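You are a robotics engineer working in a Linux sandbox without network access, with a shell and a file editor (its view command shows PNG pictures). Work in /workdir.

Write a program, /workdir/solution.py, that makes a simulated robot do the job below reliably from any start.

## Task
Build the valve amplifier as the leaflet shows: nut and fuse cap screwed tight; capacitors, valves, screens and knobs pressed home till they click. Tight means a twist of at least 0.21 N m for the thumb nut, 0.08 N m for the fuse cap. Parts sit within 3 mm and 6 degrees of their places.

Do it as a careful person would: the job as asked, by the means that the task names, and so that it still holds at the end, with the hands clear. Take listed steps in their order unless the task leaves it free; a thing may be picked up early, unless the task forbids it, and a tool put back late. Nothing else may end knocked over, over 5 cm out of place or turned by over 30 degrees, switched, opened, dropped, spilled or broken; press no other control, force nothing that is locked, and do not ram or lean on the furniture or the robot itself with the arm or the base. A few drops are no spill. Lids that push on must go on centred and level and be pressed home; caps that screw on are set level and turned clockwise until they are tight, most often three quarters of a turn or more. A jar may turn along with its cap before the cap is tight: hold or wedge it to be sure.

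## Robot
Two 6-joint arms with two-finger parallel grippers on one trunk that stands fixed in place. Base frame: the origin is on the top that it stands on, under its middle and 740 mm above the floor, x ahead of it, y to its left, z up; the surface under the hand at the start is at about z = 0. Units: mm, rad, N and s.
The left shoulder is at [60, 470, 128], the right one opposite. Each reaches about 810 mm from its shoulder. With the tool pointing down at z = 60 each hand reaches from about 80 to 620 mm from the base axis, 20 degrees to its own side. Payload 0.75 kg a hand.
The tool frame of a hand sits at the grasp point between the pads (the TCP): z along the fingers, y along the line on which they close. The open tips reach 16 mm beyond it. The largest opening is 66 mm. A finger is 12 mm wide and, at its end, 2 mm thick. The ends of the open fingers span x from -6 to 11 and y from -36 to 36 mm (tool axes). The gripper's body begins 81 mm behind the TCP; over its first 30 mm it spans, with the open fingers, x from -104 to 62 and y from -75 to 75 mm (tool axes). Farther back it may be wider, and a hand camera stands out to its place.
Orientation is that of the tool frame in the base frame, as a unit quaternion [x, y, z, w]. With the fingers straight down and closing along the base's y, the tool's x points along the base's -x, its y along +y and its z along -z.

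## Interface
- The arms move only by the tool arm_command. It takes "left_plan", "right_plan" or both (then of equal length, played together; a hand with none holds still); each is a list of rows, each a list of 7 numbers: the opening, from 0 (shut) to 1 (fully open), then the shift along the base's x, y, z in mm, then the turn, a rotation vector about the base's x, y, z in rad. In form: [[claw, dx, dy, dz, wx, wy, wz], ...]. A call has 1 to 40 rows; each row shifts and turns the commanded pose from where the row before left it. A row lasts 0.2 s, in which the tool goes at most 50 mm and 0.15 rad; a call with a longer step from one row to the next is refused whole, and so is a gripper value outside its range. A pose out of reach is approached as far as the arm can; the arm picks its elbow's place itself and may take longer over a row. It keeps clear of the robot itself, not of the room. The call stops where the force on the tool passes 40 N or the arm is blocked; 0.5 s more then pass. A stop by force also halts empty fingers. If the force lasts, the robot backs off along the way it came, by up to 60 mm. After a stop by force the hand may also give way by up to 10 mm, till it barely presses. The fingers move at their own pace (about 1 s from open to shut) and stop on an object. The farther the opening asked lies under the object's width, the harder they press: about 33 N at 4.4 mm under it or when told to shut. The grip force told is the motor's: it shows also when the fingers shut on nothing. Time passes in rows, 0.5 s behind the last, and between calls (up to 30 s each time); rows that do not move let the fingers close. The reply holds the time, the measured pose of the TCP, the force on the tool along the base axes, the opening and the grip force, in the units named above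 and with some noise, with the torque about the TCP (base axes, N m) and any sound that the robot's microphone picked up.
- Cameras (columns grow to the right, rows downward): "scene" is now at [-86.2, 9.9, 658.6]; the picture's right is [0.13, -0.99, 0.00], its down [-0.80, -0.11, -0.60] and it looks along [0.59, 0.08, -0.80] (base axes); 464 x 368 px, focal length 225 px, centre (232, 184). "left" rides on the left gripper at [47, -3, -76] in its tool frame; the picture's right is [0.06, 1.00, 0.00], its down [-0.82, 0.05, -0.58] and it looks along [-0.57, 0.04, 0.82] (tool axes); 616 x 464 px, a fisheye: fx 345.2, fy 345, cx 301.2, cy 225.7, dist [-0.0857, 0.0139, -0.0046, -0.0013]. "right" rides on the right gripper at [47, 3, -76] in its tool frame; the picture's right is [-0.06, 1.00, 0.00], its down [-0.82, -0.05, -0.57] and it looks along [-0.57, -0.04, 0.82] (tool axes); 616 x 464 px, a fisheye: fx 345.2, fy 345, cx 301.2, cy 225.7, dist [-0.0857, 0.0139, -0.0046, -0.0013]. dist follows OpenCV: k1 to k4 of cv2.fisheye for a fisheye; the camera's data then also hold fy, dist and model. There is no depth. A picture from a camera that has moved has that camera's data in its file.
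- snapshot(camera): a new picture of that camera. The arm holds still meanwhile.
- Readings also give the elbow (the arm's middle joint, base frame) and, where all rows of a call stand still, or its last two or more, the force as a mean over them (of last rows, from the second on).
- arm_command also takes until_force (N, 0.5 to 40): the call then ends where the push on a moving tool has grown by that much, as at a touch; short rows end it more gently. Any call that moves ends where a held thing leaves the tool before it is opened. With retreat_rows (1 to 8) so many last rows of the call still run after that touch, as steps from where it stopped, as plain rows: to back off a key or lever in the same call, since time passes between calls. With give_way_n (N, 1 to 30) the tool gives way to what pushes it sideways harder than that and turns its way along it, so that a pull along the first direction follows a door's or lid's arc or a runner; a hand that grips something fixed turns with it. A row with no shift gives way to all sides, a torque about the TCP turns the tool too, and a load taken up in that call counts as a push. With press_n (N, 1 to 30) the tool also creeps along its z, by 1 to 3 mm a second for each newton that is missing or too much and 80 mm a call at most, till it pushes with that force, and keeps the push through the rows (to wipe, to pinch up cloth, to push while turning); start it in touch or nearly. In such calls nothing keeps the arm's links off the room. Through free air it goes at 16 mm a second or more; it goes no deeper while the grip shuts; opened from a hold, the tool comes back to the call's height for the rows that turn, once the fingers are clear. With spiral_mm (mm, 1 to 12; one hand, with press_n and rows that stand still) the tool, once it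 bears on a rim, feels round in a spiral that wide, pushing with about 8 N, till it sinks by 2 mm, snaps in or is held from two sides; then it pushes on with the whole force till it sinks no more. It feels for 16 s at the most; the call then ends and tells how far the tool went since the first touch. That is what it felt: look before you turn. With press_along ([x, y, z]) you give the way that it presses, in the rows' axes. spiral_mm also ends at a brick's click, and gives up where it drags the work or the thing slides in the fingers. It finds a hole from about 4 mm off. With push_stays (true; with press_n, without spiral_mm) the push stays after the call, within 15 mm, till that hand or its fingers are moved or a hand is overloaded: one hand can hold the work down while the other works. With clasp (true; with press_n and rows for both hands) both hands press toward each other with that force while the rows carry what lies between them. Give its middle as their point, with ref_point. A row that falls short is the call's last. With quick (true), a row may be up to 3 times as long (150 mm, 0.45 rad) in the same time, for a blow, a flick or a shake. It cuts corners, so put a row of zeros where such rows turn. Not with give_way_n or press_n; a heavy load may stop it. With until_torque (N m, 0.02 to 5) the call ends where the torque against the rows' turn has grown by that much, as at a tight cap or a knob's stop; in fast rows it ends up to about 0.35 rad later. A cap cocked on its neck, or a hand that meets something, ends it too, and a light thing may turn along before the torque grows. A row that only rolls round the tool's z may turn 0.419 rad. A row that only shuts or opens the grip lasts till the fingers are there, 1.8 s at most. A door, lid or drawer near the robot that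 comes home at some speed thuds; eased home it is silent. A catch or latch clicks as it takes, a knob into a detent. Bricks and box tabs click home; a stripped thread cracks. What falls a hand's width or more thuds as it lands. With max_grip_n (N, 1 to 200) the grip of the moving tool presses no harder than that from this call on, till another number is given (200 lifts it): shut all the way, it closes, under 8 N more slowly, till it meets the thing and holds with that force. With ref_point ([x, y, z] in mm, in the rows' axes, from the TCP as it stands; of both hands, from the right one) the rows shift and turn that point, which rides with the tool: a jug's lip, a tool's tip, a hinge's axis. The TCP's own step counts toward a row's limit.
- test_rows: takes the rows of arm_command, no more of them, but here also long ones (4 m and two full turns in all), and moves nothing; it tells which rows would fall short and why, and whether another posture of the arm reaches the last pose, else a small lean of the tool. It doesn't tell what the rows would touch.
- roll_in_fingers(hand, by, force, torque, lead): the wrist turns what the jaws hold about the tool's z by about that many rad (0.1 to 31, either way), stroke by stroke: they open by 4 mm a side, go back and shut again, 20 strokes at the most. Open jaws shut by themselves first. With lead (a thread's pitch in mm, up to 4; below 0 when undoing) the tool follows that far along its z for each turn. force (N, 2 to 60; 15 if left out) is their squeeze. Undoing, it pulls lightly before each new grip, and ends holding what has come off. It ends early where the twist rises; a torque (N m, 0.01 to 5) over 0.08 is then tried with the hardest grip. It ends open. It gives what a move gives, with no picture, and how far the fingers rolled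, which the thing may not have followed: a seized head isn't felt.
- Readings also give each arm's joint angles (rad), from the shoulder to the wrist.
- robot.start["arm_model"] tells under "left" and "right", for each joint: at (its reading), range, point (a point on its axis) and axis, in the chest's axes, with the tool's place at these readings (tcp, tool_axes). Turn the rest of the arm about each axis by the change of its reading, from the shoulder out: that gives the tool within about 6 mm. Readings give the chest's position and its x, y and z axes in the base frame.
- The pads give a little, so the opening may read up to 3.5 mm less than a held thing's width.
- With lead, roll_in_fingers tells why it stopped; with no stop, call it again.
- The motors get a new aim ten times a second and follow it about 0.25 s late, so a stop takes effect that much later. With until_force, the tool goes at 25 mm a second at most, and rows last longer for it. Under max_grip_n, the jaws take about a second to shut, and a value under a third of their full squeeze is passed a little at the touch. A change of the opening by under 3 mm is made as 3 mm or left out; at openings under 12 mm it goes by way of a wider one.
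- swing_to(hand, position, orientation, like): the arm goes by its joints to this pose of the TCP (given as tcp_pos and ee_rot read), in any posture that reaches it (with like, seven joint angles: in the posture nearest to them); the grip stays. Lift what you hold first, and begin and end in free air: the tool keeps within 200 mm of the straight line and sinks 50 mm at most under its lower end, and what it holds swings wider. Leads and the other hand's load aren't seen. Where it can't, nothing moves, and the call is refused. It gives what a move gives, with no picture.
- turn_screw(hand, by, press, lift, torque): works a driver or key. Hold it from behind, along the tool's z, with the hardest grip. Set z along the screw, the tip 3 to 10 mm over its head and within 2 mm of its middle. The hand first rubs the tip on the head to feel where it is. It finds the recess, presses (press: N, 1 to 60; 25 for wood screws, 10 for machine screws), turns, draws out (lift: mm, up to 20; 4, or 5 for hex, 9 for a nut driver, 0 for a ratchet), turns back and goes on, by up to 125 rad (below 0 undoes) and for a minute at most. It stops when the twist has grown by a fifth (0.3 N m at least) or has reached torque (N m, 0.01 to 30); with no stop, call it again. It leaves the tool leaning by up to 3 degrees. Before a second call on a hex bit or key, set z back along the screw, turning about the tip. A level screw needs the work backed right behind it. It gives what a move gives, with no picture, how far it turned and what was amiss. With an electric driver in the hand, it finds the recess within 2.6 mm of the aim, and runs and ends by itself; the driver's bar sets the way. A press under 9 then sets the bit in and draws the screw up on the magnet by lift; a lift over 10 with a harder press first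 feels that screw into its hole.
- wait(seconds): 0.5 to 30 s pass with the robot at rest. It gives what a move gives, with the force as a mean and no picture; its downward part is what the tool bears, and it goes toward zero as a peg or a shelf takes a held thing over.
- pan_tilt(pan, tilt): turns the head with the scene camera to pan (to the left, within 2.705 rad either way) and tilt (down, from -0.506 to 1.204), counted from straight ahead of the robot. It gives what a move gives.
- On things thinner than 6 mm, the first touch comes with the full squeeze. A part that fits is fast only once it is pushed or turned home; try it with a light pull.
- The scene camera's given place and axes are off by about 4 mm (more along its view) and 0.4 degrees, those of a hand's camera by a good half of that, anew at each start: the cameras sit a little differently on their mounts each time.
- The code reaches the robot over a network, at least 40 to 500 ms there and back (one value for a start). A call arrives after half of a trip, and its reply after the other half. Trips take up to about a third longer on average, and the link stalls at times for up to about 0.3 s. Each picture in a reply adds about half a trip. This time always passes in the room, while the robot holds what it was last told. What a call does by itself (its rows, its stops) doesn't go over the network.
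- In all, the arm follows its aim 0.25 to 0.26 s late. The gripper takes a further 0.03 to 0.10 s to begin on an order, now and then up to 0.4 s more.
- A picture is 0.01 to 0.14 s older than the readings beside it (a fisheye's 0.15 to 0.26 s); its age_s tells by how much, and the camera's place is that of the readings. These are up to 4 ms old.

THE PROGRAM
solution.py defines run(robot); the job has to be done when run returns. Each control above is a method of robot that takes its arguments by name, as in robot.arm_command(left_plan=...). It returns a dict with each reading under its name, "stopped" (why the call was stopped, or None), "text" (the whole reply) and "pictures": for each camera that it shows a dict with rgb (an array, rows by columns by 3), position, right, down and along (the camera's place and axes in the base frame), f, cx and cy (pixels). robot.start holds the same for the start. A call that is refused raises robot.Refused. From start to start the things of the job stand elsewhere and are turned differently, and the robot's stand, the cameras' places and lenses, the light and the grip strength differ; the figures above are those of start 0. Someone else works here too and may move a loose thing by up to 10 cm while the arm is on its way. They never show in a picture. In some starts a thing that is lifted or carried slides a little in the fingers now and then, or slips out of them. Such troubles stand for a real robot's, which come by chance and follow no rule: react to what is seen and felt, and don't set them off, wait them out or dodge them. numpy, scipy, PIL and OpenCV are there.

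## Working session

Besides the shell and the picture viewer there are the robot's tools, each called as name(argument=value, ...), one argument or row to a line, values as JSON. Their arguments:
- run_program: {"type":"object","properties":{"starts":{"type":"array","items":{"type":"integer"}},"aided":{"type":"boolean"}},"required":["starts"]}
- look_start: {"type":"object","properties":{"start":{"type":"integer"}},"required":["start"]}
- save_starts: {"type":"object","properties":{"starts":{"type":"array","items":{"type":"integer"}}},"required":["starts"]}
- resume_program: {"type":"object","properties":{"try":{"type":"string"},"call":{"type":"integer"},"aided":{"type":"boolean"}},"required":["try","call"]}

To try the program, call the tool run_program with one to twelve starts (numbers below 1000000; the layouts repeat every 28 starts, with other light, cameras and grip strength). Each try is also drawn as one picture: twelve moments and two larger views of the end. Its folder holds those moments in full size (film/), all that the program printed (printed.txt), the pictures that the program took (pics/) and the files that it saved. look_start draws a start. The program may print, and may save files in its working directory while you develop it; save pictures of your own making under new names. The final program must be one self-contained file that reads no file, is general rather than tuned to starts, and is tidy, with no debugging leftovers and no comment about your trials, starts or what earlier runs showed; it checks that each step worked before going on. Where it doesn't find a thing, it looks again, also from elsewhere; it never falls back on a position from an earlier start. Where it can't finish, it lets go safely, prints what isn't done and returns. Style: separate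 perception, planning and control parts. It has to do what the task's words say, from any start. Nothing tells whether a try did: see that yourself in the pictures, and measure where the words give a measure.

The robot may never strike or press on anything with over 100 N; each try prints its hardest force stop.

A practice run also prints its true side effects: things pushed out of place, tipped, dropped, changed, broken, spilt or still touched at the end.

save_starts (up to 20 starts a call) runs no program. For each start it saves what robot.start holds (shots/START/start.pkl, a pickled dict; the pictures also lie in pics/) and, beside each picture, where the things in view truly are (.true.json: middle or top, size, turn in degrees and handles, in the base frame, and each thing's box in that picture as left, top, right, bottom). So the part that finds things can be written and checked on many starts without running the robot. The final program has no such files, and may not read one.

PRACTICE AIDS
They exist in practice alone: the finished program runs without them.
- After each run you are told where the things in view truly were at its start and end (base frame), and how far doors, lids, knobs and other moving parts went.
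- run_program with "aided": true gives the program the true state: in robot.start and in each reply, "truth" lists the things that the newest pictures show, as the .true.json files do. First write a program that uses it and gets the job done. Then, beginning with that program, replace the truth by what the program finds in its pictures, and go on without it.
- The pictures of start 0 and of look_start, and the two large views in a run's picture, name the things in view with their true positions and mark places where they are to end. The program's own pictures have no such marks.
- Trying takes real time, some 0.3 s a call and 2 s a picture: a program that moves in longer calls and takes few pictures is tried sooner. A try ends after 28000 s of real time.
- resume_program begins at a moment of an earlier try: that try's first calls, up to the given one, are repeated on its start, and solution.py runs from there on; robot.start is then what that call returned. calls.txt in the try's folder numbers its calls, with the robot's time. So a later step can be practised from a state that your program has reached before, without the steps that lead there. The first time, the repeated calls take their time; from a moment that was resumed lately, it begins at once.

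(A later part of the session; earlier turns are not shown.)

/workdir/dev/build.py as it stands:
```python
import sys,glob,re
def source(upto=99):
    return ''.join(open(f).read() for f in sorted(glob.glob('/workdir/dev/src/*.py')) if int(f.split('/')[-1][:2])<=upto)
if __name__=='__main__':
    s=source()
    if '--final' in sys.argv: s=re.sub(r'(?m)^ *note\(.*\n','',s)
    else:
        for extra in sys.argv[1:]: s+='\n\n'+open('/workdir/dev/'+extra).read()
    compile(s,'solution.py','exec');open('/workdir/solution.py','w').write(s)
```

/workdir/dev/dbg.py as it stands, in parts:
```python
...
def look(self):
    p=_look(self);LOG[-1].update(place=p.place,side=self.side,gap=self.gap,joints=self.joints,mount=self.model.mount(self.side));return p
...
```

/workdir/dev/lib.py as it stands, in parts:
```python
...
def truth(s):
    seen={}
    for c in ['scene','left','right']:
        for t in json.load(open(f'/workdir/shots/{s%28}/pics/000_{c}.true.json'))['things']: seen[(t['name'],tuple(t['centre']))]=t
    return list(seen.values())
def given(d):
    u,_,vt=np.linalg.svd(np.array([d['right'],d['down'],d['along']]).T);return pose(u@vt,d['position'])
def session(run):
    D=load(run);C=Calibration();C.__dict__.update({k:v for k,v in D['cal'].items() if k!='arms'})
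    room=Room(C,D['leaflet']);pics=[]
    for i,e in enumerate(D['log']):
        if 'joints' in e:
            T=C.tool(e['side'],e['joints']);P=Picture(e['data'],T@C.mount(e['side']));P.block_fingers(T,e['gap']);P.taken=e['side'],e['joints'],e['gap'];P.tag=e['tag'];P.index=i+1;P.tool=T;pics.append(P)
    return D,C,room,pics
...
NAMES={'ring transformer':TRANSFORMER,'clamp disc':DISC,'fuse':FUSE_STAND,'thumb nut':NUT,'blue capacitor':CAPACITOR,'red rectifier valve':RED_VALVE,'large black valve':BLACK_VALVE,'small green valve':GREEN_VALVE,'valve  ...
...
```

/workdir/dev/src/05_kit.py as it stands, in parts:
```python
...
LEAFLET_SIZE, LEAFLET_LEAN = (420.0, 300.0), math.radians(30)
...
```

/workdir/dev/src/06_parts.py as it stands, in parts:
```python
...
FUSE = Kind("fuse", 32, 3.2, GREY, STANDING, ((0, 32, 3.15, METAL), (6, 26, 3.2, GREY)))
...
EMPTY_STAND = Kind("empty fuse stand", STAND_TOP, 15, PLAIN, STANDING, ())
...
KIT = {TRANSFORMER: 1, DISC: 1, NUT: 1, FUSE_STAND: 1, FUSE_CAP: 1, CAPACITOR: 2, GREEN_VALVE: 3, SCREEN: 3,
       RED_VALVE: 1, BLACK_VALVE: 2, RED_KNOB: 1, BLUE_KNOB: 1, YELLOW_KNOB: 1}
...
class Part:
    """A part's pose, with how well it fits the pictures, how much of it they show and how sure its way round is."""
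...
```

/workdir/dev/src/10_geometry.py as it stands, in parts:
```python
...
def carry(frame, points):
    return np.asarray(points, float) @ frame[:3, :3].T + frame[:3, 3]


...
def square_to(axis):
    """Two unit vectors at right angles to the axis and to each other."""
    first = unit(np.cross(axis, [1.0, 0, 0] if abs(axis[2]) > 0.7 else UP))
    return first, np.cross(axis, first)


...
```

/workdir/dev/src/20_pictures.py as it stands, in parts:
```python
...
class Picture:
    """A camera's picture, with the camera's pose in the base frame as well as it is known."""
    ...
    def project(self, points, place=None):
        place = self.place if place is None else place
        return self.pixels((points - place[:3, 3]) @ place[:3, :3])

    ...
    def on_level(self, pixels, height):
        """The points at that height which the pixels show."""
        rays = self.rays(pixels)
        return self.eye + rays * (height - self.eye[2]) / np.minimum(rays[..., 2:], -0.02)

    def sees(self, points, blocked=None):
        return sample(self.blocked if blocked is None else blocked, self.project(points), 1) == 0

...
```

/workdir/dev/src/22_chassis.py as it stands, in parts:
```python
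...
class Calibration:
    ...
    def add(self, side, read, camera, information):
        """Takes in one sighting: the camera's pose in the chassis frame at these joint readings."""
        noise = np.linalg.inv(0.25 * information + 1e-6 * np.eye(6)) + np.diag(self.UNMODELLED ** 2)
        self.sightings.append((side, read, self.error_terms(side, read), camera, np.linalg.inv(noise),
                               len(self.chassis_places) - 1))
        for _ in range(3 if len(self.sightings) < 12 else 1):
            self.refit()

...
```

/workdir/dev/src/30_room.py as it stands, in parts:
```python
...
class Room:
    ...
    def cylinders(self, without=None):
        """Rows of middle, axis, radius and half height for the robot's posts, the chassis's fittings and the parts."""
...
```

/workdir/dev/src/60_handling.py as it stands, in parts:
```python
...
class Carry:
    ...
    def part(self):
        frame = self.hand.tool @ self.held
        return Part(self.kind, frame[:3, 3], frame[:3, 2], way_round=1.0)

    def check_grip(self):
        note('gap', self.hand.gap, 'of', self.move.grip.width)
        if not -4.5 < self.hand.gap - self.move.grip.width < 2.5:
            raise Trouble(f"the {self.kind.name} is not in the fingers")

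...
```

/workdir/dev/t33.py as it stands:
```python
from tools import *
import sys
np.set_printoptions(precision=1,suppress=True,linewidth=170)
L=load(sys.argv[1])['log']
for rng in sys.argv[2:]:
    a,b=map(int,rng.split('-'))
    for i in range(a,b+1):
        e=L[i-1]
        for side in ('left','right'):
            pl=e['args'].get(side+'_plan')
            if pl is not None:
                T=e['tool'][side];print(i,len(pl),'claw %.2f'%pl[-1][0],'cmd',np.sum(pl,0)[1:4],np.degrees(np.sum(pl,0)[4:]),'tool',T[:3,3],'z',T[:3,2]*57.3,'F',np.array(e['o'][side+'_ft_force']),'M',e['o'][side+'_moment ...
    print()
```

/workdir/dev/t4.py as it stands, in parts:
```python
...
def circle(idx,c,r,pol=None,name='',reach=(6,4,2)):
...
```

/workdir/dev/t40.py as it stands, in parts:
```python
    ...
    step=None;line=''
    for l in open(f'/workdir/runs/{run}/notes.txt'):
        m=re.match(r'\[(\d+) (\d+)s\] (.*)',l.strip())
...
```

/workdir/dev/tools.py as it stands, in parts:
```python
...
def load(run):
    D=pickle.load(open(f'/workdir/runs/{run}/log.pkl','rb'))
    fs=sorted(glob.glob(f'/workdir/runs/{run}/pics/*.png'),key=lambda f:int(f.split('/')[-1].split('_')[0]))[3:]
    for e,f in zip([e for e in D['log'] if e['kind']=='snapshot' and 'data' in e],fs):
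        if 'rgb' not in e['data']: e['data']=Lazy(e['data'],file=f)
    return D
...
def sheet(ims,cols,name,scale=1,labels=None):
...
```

```bash
cd /workdir/dev; ls ../runs/015_start115 ../runs/015_start118 | head -30; head -14 ../runs/015_start115/notes.txt | cut -c1-160; cat > t42.py <<'EOF'
from lib import *
ims=[]
for run in ('015_start115','015_start118'):
    D=load(run);L=D['log']
    e=[e for e in L if e['kind']=='snapshot'][0];ims.append(e['data']['rgb'])
    print(run,[t for t in e['truth'] if 'ampl' in t[0] or 'leaf' in t[0]],D['leaflet'] is not None and D['leaflet'][:3,3],D['cal']['chassis_guesses'][:3],D['cal']['chassis_places'][:3])
    print([t for t in truth(int(run[-3:])) if 'ampl' in t['name']][0])
sheet(ims,2,'a',1.4)
EOF
python3 t42.py
```

```text
../runs/015_start115:
calls.txt
film
film.png
log.pkl
notes.txt
pics
printed.txt
solution.py

../runs/015_start118:
calls.txt
film
film.png
log.pkl
notes.txt
pics
printed.txt
solution.py
[53 110s] stock 19
[53 110s] ===== transformer
[53 110s] plan left 0 1.76 [603.  293.1  15. ] [0. 0. 1.] -> None
[55 139s] look ring transformer standing fit 0.91 view 1.00 way 0.00 0.00 moved [ 0.1 -0.1  0. ] turn 0.00
[57 143s]    settled 2 [-0.  -1.   2.9] [-0.2 -0.2  0.3]
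[59 147s] at None [ 1.1 -0.6  4.5] [ 5.2 -2.2  0.5]
[60 149s] in hand [ 2.8 -0.1 17.5] [  0.1  -0.  -57.3]
[60 149s] gap 57.60 of 58
[61 151s] gap 57.60 of 58
[62 152s]     stopped in row 3 (left hand): the force on the tool passed its limit at 40 N (the readings are from after the stop); the commanded pose is now the
[64 165s] gap 57.60 of 58
[65 165s] track 0.00 shift [0. 0. 0.]
[65 165s] track 0.00 shift [-50.2  -4.6   0. ]
[65 165s] TROUBLE the chassis is not where it was
015_start115 [('amplifier chassis', [298.0, 0.0, 46.0], 0, [0.0, 92.0])] [492.98   8.59   0.  ] [array([299.61,   3.38,  -1.57]), array([304.16,   0.31,  -1.56]), array([302.82,   0.81,  -1.55])] [array([304.37,   0.48,  -1.56]), array([303.94,   0.6 ,  -1.56]), array([303.64,  -0.69,  -1.55])]
{'name': 'amplifier chassis', 'centre': [298.0, 0.0, 46.0], 'size': [320.0, 200.0, 92.0], 'yaw': -90.0, 'tilt': 0, 'foot_top_z': [0.0, 92.0], 'box': [311, -39, 619, 189]}
015_start118 [('amplifier chassis', [346.0, 72.0, 46.0], 0, [0.0, 92.0])] False [] []
{'name': 'amplifier chassis', 'centre': [346.0, 72.0, 46.0], 'size': [320.0, 200.0, 92.0], 'yaw': -89.0, 'tilt': 0, 'foot_top_z': [0.0, 92.0], 'box': [414, -69, 653, 196]}
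```

View /workdir/v/a.png

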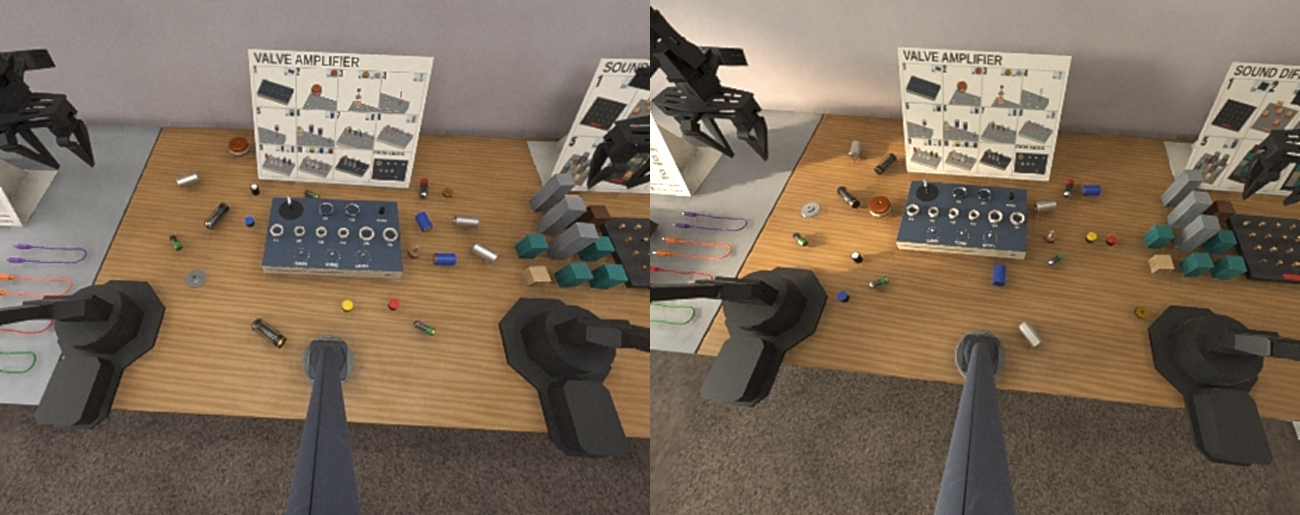

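```bash
cd /workdir/dev; python3 t33.py 015_start115 59-64 | cut -c1-220; cat > t43.py <<'EOF'
from lib import *
D,C,room,pics=session('015_start115');L=D['log']
pl=L[61]['args']['left_plan'];print(pl[:6,1:4],pl[:6,4:]*57.3)
print(L[61]['text'])
print([t for t in truth(115) if 'leaf' in t['name'] or 'card' in t['name']],{t['name'] for t in truth(115)})
print(D['leaflet'])
sheet([L[54]['data']['rgb'],L[64]['data']['rgb']],2,'a',1)
EOF
python3 t43.py
```

```text
59 5 claw 1.00 cmd [-0.   4.4 -1.8] [-0.2 -0.1 -0.1] tool [603.5 296.1  17.5] z [ -0.3   0.2 -57.3] F [ 5.2 -2.2  0.5] M [0.08, 0.1, 0.02] gap 66.0 {}
60 3 claw 0.00 cmd [0. 0. 0.] [0. 0. 0.] tool [604.3 295.5  17.5] z [ -0.   -0.1 -57.3] F [ 4.6 -2.  -0.2] M [0.03, -0.13, -0.02] gap 57.6 {'max_grip_n': 200}
61 4 claw 0.00 cmd [ 1.6 -0.3 51.6] [-0.5 -1.   0.5] tool [601.1 298.8  47.8] z [ -1.6   0.2 -57.3] F [ 1.7 -1.2 -8.3] M [0.02, -0.19, 0.0] gap 57.6 {}
62 21 claw 0.00 cmd [-243.3 -185.1   71.5] [   8.6    1.4 -112.2] tool [589.2 303.3  52.8] z [ -4.    1.1 -57.1] F [-15.6   5.   -5.5] M [0.04, 0.14, 0.01] gap 57.6 {}
63 40 claw 0.00 cmd [-166.1 -142.9   56.2] [ -1.1   2.6 -83.1] tool [428.6 158.8 100.9] z [ -2.4   0.6 -57.2] F [11.1 -9.7 -4.4] M [0.21, 0.08, -0.01] gap 57.6 {}
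64 17 claw 0.00 cmd [-59.4 -50.9  19.1] [ -0.4   1.  -29.7] tool [372.2 112.7 121.8] z [ -2.9   0.4 -57.2] F [-0.8  2.8 -8.1] M [-0.16, -0.18, 0.01] gap 57.6 {}

[[-15.28   6.03  39.4 ]
 [-15.47   4.77  38.51]
 [-17.52 -15.61  21.15]
 [-13.5  -16.42   6.97]
 [-14.36 -15.39   6.68]
 [-15.01 -14.5    6.44]] [[-0.03 -0.64  0.02]
 [-0.03 -0.63 -0.43]
 [ 0.08 -0.34 -7.6 ]
 [ 0.31  0.13 -7.6 ]
 [ 0.33  0.12 -7.6 ]
 [ 0.34  0.1  -7.6 ]]
stopped in row 3 (left hand): the force on the tool passed its limit at 40 N (the readings are from after the stop); the commanded pose is now the measured one
[] {'small green valve', 'thumb nut', 'amplifier chassis', 'red rectifier valve', 'valve screen', 'blue capacitor', 'clamp disc', 'fuse', 'large black valve', 'ring transformer'}
[[  1.     0.04   0.   492.98]
 [ -0.04   1.     0.     8.59]
 [  0.     0.     1.     0.  ]
 [  0.     0.     0.     1.  ]]
```

View /workdir/v/a.png

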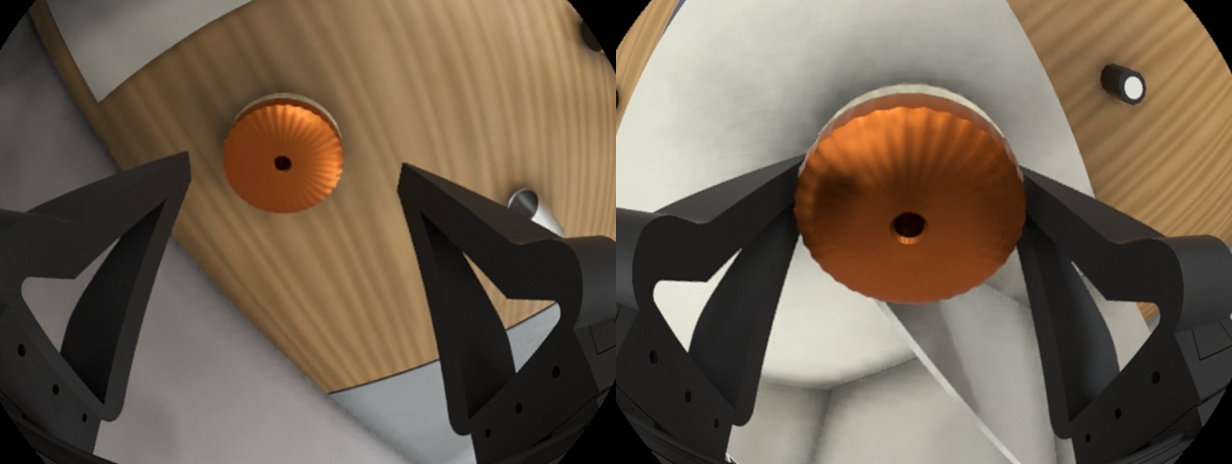

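```bash
cd /workdir/dev; cat > t43.py <<'EOF'
from lib import *
D,C,room,pics=session('015_start115');L=D['log']
def outline(lf):
    w,h=LEAFLET_SIZE;s,c=math.sin(LEAFLET_LEAN),math.cos(LEAFLET_LEAN)
    P=np.array([[0,-w/2,0],[0,w/2,0],[h*s,w/2,h*c],[h*s,-w/2,h*c],[0,-w/2,0],[h*s,-w/2,0],[h*s,w/2,0],[0,w/2,0]])
    return carry(lf,np.concatenate([np.linspace(a,b,30) for a,b in zip(P,P[1:])]))
ims=[]
e=[e for e in L if e['kind']=='snapshot'][0];S=Picture(e['data'],given(e['data']))
pts=outline(D['leaflet'])
sel=[p for p in pics if p.index<56]
sel=sorted(sel,key=lambda p:-p.sees(pts).sum())[:2]+[p for p in pics if p.index==55]
for P in [S]+sel:
    im=P.rgb.copy()
    for u in P.project(pts): cv2.circle(im,tuple(np.round(u).astype(int)),1,(255,0,0),-1)
    ims.append(im if P is not S else cv2.resize(im[:232,60:368],None,fx=2,fy=2))
sheet(ims,2,'a',1)
P=sel[-1];print(P.on_level(np.array([[98,101.],[235,5],[45,3]]),0))
print(L[60]['tool']['left'])
EOF
python3 t43.py
```

```text
[[686.77 213.4    0.  ]
 [590.03 214.97   0.  ]
 [686.28 123.28   0.  ]]
[[ -0.5   -0.87  -0.03 601.06]
 [ -0.87   0.5    0.   298.83]
 [  0.01   0.03  -1.    47.81]
 [  0.     0.     0.     1.  ]]
```

View /workdir/v/a.png

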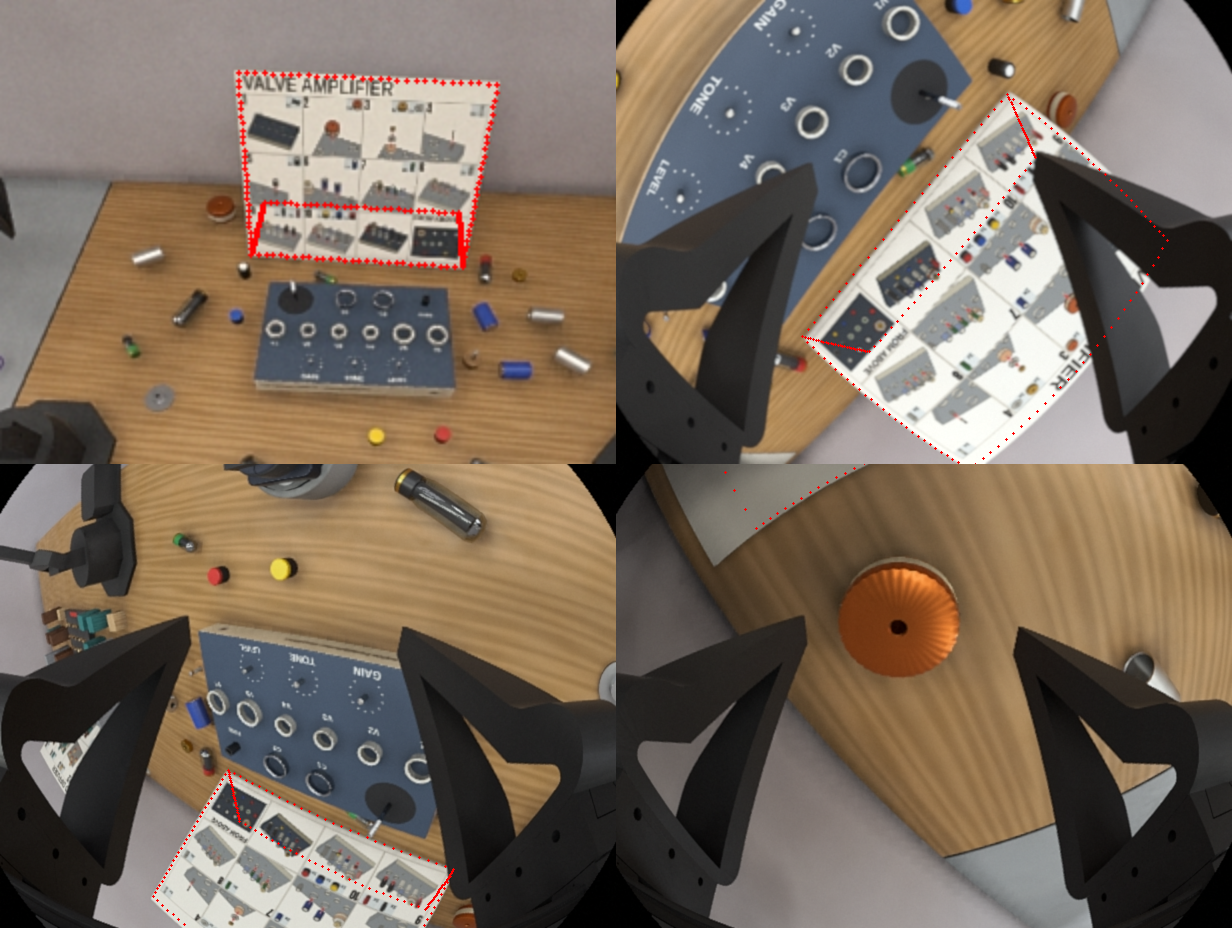

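```bash
cd /workdir/dev; grep -n "passed its limit\|blocked" ../runs/015_*/notes.txt | grep -v 115 | cut -c9-120; python3 t33.py 015_start104 59-63 | cut -c1-200; cat > t44.py <<'EOF'
from lib import *
import re
for s in (102,104,105,108,116,110):
    run=f'015_start{s}';L=load(run)['log']
    lines=open(f'/workdir/runs/{run}/notes.txt').read().split('\n')
    for k,l in enumerate(lines):
        if 'TROUBLE' in l and 'not in the fingers' in l and 'in hand' in lines[k-2]:
            n=int(l[1:].split()[0]);look=[x for x in lines[k-12:k] if ' look ' in x][-1];m=int(look[1:].split()[0])
            e=L[m-1];kind=L[n]['state']['kind'];T=L[n-1]['tool'][e['side']]
            tr=[t for t in e['truth'] if NAMES.get(t[0]) and NAMES[t[0]].name==kind];tr=min(tr,key=lambda t:np.linalg.norm(np.array(t[1])-T[:3,3])) if tr else None
            P=T@L[n]['state']['held'];K=[x for x in KIT if x.name==kind][0]
            print(s,m,n,re.sub(r'\s+',' ',look.split('] ',1)[1])[:110],'|',lines[k-1].split('] ')[1],'est',P[:3,3]+P[:3,2]*K.height/2,'true',tr and tr[1:3])
EOF
python3 t44.py
```

```text
015_start101/notes.txt:264:[403 818s]     stopped in row 6 (right hand): the force on the tool passed its limit 
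015_start101/notes.txt:371:[542 1072s]     stopped in row 2 (left hand): the force on the tool passed its limit 
015_start102/notes.txt:380:[634 1194s]     stopped in row 7 (left hand): the force on the tool passed its limit 
015_start102/notes.txt:587:[917 1704s]     stopped in row 6 (right hand): the force on the tool passed its limit
015_start104/notes.txt:11:[61 160s]     stopped in row 3 (left hand): the force on the tool passed its limit at 
015_start108/notes.txt:557:[756 1440s]     stopped in row 5 (right hand): the force on the tool passed its limit
015_start110/notes.txt:372:[554 1122s]     stopped in row 4 (left hand): the force on the tool passed its limit 
015_start116/notes.txt:230:[376 792s]     stopped in row 4 (right hand): the force on the tool passed its limit 
59 3 claw 0.00 cmd [0. 0. 0.] [0. 0. 0.] tool [658.1 353.   21.8] z [ 10.   -1.3 -56.4] F [-9.3  1.4 -0.3] M [0.03, -0.31, -0.01] gap 57.1 {'max_grip_n': 200}
60 4 claw 0.00 cmd [ 2.3  0.6 54.5] [-0.3 -1.1  0.3] tool [658.4 352.1  59.8] z [  9.4  -1.2 -56.5] F [18.7 -4.2 -4.2] M [0.04, 0.17, 0.02] gap 57.1 {}
61 11 claw 0.00 cmd [-250.  -191.7   65.1] [  0.6   2.  -38. ] tool [625.8 328.8  49. ] z [  4.1  -1.1 -57.1] F [-9.6  4.1 -3.6] M [-0.08, 0.22, 0.04] gap 57.1 {}
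62 28 claw 0.00 cmd [-213.  -167.    83.5] [ -2.9  -5.4 -34.1] tool [422.7 162.1 126.9] z [  7.   -7.4 -56.4] F [ 9.2 -5.8 -4.6] M [-0.15, 0.03, 0.09] gap 57.1 {}

102 96 101 look thumb nut standing fit 0.81 view 1.00 way 0.00 0.00 moved [ 0.3 -0.8 0. ] turn 0.00 | gap 0.00 of 28 est [ 329.95 -330.43    7.  ] true ([327.0, -330.0, 7.0], 0)
104 185 190 look fuse cap standing fit 0.81 view 1.00 way 0.00 0.00 moved [-0.3 0.7 0. ] turn 0.00 | gap 0.00 of 22 est [244.45 284.41  13.5 ] true None
105 741 747 look black valve lying fit 0.46 view 1.00 way 2.73 6.11 moved [-5.7 5. 0. ] turn 0.10 | gap 25.30 of 31 est [251.07 267.49  15.39] true ([281.0, 251.0, 16.0], 90)
105 758 764 look black valve lying fit 0.52 view 1.00 way 0.95 4.18 moved [-3.5 4. 0. ] turn 1.01 | gap 25.50 of 31 est [256.6  267.63  15.55] true ([282.0, 253.0, 16.0], 90)Traceback (most recent call last):
  File "/workdir/dev/t44.py", line 8, in <module>
    n=int(l[1:].split()[0]);look=[x for x in lines[k-12:k] if ' look ' in x][-1];m=int(look[1:].split()[0])
                                 ~~~~~~~~~~~~~~~~~~~~~~~~~~~~~~~~~~~~~~~~~~~^^^^
IndexError: list index out of range
```

```bash
cd /workdir/dev; cat > ov.py <<'EOF'
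# ov.py scale run:call ...   crops around the booked part, with its outline before (red) and the truth's middle (cyan)
from lib import *
KINDS={k.name:k for k in list(KIT)+[FUSE,EMPTY_STAND]}
def draw(im,P,part,col):
    for *m,ax,ay,az,r,h in part.cylinders():
        a=np.array([ax,ay,az]);u,v=square_to(a);t=np.arange(40)[:,None]*math.pi/20
        for s in (-1,1):
            for q in P.project(m+s*h*a+r*(np.cos(t)*u+np.sin(t)*v)): cv2.circle(im,tuple(np.round(q).astype(int)),0,col,-1)
if __name__=='__main__':
    ims=[];labs=[];cache={}
    for a in sys.argv[2:]:
        run,n=a.split(':');n=int(n);run=run if 'start' in run else '015_start'+run
        L=cache.setdefault(run,None) or load(run)['log'];cache[run]=L;e=L[n-1]
        P=Picture(e['data'],e['place']);im=P.rgb.copy()
        for name,foot,axis in e['parts']: draw(im,P,Part(KINDS[name],foot,axis),(255,0,0))
        for t in e.get('truth',[]):
            if t[0] in NAMES: cv2.drawMarker(im,tuple(np.round(P.project(np.array(t[1],float))).astype(int)),(0,255,255),0,8)
        ims.append(im[:400,100:516]);labs.append(run[-3:]+':%d '%n+e['tag'])
    sc=float(sys.argv[1]);sheet(ims,int(1300/416/sc),'a',sc,labs)
EOF
grep -h "TROUBLE" -B3 ../runs/015_start{102,104,105,108,110,116}/notes.txt | grep -B1 "not where it was" | grep " look " | sed -E 's/ +/ /g' | cut -c1-100; grep -n "not in the fing" ../runs/015_start{108,116}/notes.txt | cut -c9-80
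```

```text
[376 677s] look capacitor lying fit 0.17 view 1.00 way 0.93 0.93 moved [11.8 0.4 0. ] turn 28.69
[405 764s] look capacitor lying fit 0.13 view 1.00 way 3.00 3.00 moved [ 3.8 12.4 0. ] turn 17.21
[415 793s] look capacitor lying fit 0.13 view 1.00 way 0.99 0.99 moved [-0.2 -1.9 0. ] turn 22.51
[364 837s] look green valve lying fit -0.16 view 1.00 way 7.54 7.54 moved [ 5.7 13.5 0. ] turn 8.60
[554 1274s] look green valve standing fit 0.14 view 1.00 way 1.00 0.00 moved [-2.1 -6.8 0. ] turn 0.
[594 1370s] look green valve standing fit 0.08 view 1.00 way 0.00 0.00 moved [2.4 2.3 0. ] turn 0.00
[632 1467s] look green valve standing fit 0.06 view 1.00 way 0.00 0.00 moved [ 1.2 -5.7 0. ] turn 0.
[670 1566s] look green valve standing fit 0.14 view 1.00 way 0.00 0.00 moved [ 1.1 -1. 0. ] turn 0.0
[330 638s] look capacitor lying fit -1.00 view 1.00 way 0.89 0.89 moved [ 2. 17.3 0. ] turn 2.85
[380 720s] look capacitor lying fit 0.06 view 1.00 way 2.14 2.14 moved [ 7.8 -5.3 0. ] turn 12.96
[345 682s] look green valve standing fit 0.05 view 1.00 way 1.00 0.00 moved [2.2 0. 0. ] turn 0.00
[353 702s] look green valve standing fit 0.11 view 1.00 way 0.00 0.00 moved [ 6.3 -2.7 0. ] turn 0.0
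[361 722s] look green valve standing fit 0.10 view 1.00 way 0.00 0.00 moved [ 6. -1.7 0. ] turn 0.00
[562 1138s] look valve screen lying fit -0.34 view 1.00 way 0.30 0.30 moved [5.1 2.9 0. ] turn 13.89
[570 1160s] look valve screen lying fit -0.25 view 1.00 way 0.00 0.00 moved [4.8 2.1 0. ] turn 6.75
015_start108/notes.txt:575:[772 1461s] TROUBLE the blue knob is not in t
015_start108/notes.txt:592:[789 1480s] TROUBLE the blue knob is not in t
015_start108/notes.txt:609:[804 1501s] TROUBLE the blue knob is not in t
015_start116/notes.txt:80:[157 347s] TROUBLE the thumb nut is not in the
015_start116/notes.txt:320:[490 1007s] TROUBLE the green valve is not in
015_start116/notes.txt:332:[507 1033s] TROUBLE the green valve is not in
015_start116/notes.txt:344:[524 1060s] TROUBLE the green valve is not in
```

```bash
cd /workdir/dev; python3 ov.py 0.78 102:376 102:405 102:415 104:554 104:594 108:345 108:353 105:330 105:380 105:741 110:562 102:96
```

```text
(no output)
```

View /workdir/v/a.png

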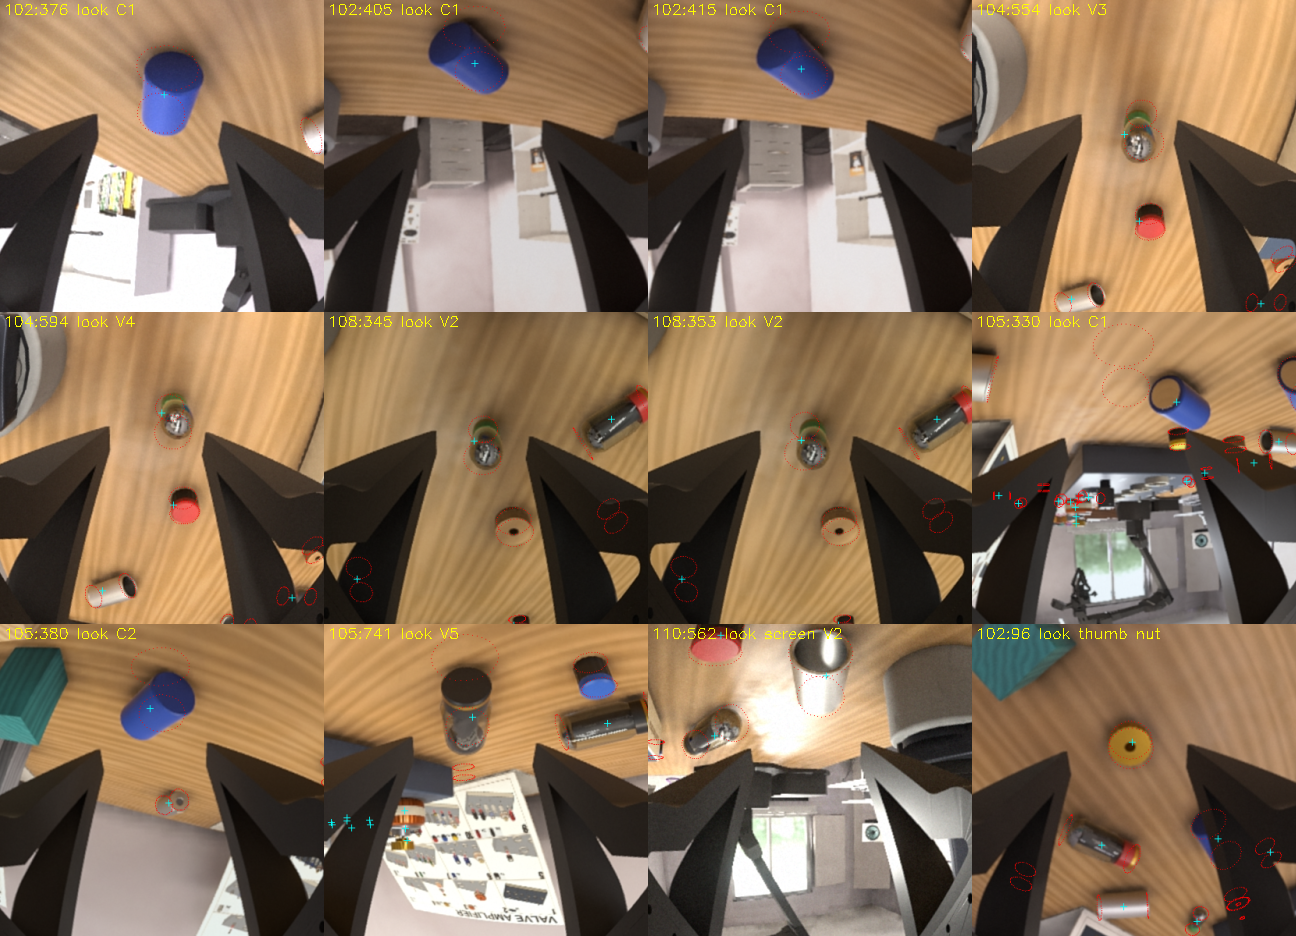

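```bash
cd /workdir/dev; cat > t45.py <<'EOF'
from ov import *
L=load(sys.argv[1])['log'];ims=[];labs=[];seen=set()
for i,e in enumerate(L):
    if e['tag'].startswith(sys.argv[2]) and 'held' in e['state']:
        k=e['state']['kind']
        if k in seen or k in('blue knob','yellow knob'): continue
        seen.add(k)
        P=Picture(e['data'],e['mount']);im=P.rgb.copy();H=e['state']['held']
        draw(im,P,Part(KINDS[k],H[:3,3],H[:3,2]),(255,0,0))
        ims.append(im[40:440,142:466]);labs.append('%d '%(i+1)+k)
sheet(ims,4,'a',1,labs)
EOF
python3 t45.py 015_start105 track
```

```text
(no output)
```

View /workdir/v/a.png

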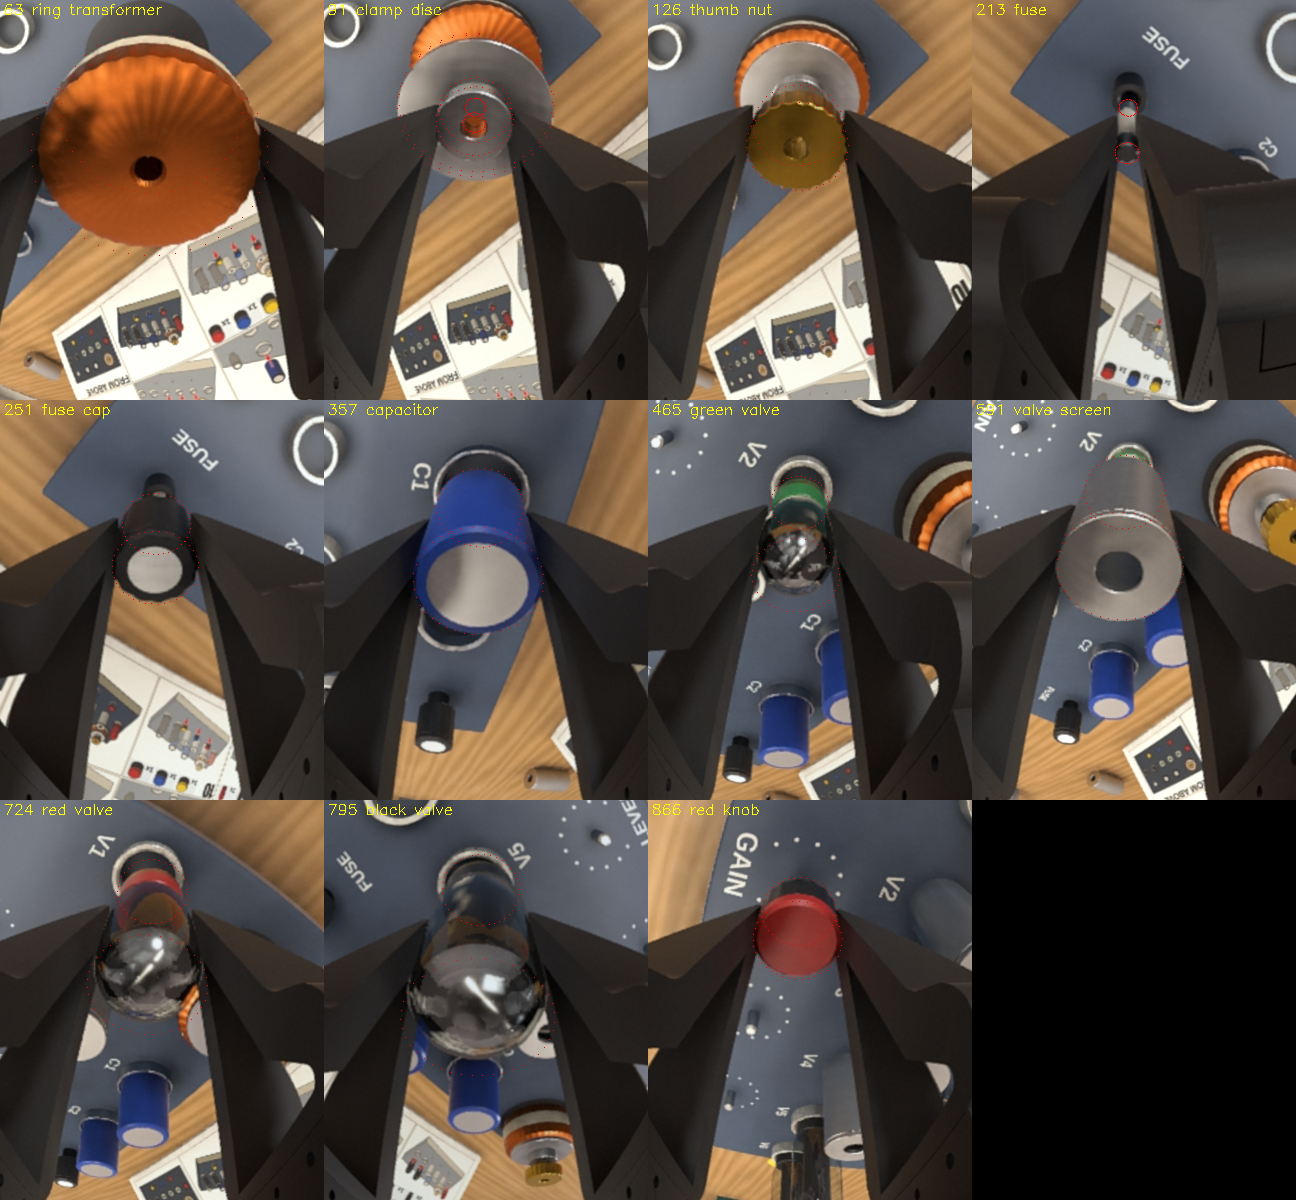

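```bash
cd /workdir/dev; f(){ grep -E "^\[($2) " ../runs/015_start$1/notes.txt | sed -E 's/ +/ /g; s/\[ /[/g; s/ \]/]/g' | cut -c1-170; echo; }; f 102 "9[6-9]|10[01]"; f 104 "18[5-9]|190"; f 108 "76[1-9]|77[0-2]"; f 116 "48[1-9]|490"; python3 - <<'EOF'
from lib import *
for s,a,b,n in ((102,96,102,'thumb nut'),(104,185,200,'fuse cap'),(108,764,773,'blue knob'),(116,484,491,'small green valve')):
    L=load(f'015_start{s}')['log']
    for i in range(a,b+1):
        if 'truth' in L[i-1]: print(s,i,[t[1:3] for t in L[i-1]['truth'] if t[0]==n and t[1][2]<50])
EOF
```

```text
[96 195s] look thumb nut standing fit 0.81 view 1.00 way 0.00 0.00 moved [0.3 -0.8 0.] turn 0.00
[98 200s] settled 2 [0.7 -0.1 1.5] [0.2 0.1 -0.1]
[100 203s] at None [-1.2 0.2 -0.1] [1.2 0.2 3.7]
[101 205s] in hand [-0.6 1. 18.9] [0.1 -0.1 -57.3]
[101 205s] gap 0.00 of 28
[101 205s] TROUBLE the thumb nut is not in the fingers

[185 430s] look fuse cap standing fit 0.81 view 1.00 way 0.00 0.00 moved [-0.3 0.7 0.] turn 0.00
[187 436s] settled 2 [-0.4 -0.4 0.9] [0.1 0.2 -0.3]
[189 440s] at None [0.1 -0.9 0.8] [0. -0.1 3.3]
[190 442s] in hand [-5.8 -0.5 23.9] [19.7 0.2 -53.8]
[190 442s] gap 0.00 of 22
[190 442s] TROUBLE the fuse cap is not in the fingers

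[761 1447s] ===== TONE
[761 1447s] plan left 0 0.46 [170.3 380.4 9.8] [0. 0. 1.] -> None
[763 1453s] left hand out of reach, approached as far as the arm can: row 6 (row 6: the arm would meet the robot's body; short by 8.0 mm and 0.0 rad)
[764 1453s] look blue knob standing fit 0.83 view 1.00 way 0.00 0.00 moved [-0.6 -0.8 0.] turn 0.00
[765 1454s] left hand out of reach, approached as far as the arm can: row 2 (row 2: the arm would meet the robot's body; short by 12.0 mm and 0.0 rad)
[766 1455s] left hand out of reach, approached as far as the arm can: row 1 (row 1: the arm would meet the robot's body; short by 4.0 mm and 0.017 rad)
[767 1456s] left hand out of reach, approached as far as the arm can: row 1 (row 1: the arm would meet the robot's body; short by 4.0 mm and 0.017 rad)
[768 1457s] left hand out of reach, approached as far as the arm can: row 1 (row 1: the arm would meet the robot's body; short by 4.0 mm and 0.017 rad)
[768 1457s] settled 3 [13.1 -3.7 -55.1] [0.4 -1.9 -0.1]
[769 1458s] left hand out of reach, approached as far as the arm can: row 1 (row 1: the arm would meet the robot's body; short by 4.0 mm and 0.017 rad)
[770 1459s] left hand out of reach, approached as far as the arm can: row 1 (row 1: the arm would meet the robot's body; short by 4.0 mm and 0.017 rad)
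[770 1459s] at None [13.2 -3.9 -76.4] [2.7 -2. 1.7]
[771 1460s] left hand out of reach, approached as far as the arm can: row 1 (row 1: the arm would meet the robot's body; short by 4.0 mm and 0.017 rad)
[771 1460s] at None [13.3 -3.9 -76.4] [2.6 -1.2 1.4]
[772 1461s] in hand [-14.3 -1.4 98.5] [1.9 -0.3 -57.3]
[772 1461s] gap 0.00 of 23
[772 1461s] TROUBLE the blue knob is not in the fingers

[481 991s] ===== V4
[481 991s] plan left 128 34.20 [196.8 482.6 10.] [-0.4 0.9 0.] -> (([260., 380., 10.]), 'lying')
[483 996s] look green valve lying fit 0.83 view 1.00 way 5.81 12.14 moved [2. -1.4 0.] turn 1.34
[486 1001s] settled 3 [-1.5 0.3 -1.8] [-0.1 0.4 -0.]
[487 1003s] left hand out of reach, approached as far as the arm can: row 3 (row 3: the arm would meet the robot's body; short by 11.0 mm and 0.017 rad)
[488 1004s] left hand out of reach, approached as far as the arm can: row 1 (row 1: the arm would meet the robot's body; short by 4.0 mm and 0.017 rad)
[488 1004s] at None [-2.4 -1.3 -21.] [14.4 -0.9 9.7]
[489 1005s] left hand out of reach, approached as far as the arm can: row 1 (row 1: the arm would meet the robot's body; short by 3.0 mm and 0.017 rad)
[489 1005s] at None [-2.3 -1.3 -20.9] [13. -0.7 10.3]
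[490 1007s] in hand [-37.4 4. 4.5] [44.6 0.4 36.]
[490 1007s] gap 0.00 of 20
[490 1007s] TROUBLE the green valve is not in the fingers

102 96 [([327.0, -330.0, 7.0], 0)]
102 102 [([379.0, -357.0, 7.0], 0)]
104 185 []
104 191 []
104 195 []
104 197 []
104 199 []
108 764 []
108 773 []
116 491 [([193.0, 486.0, 10.0], 88)]
```

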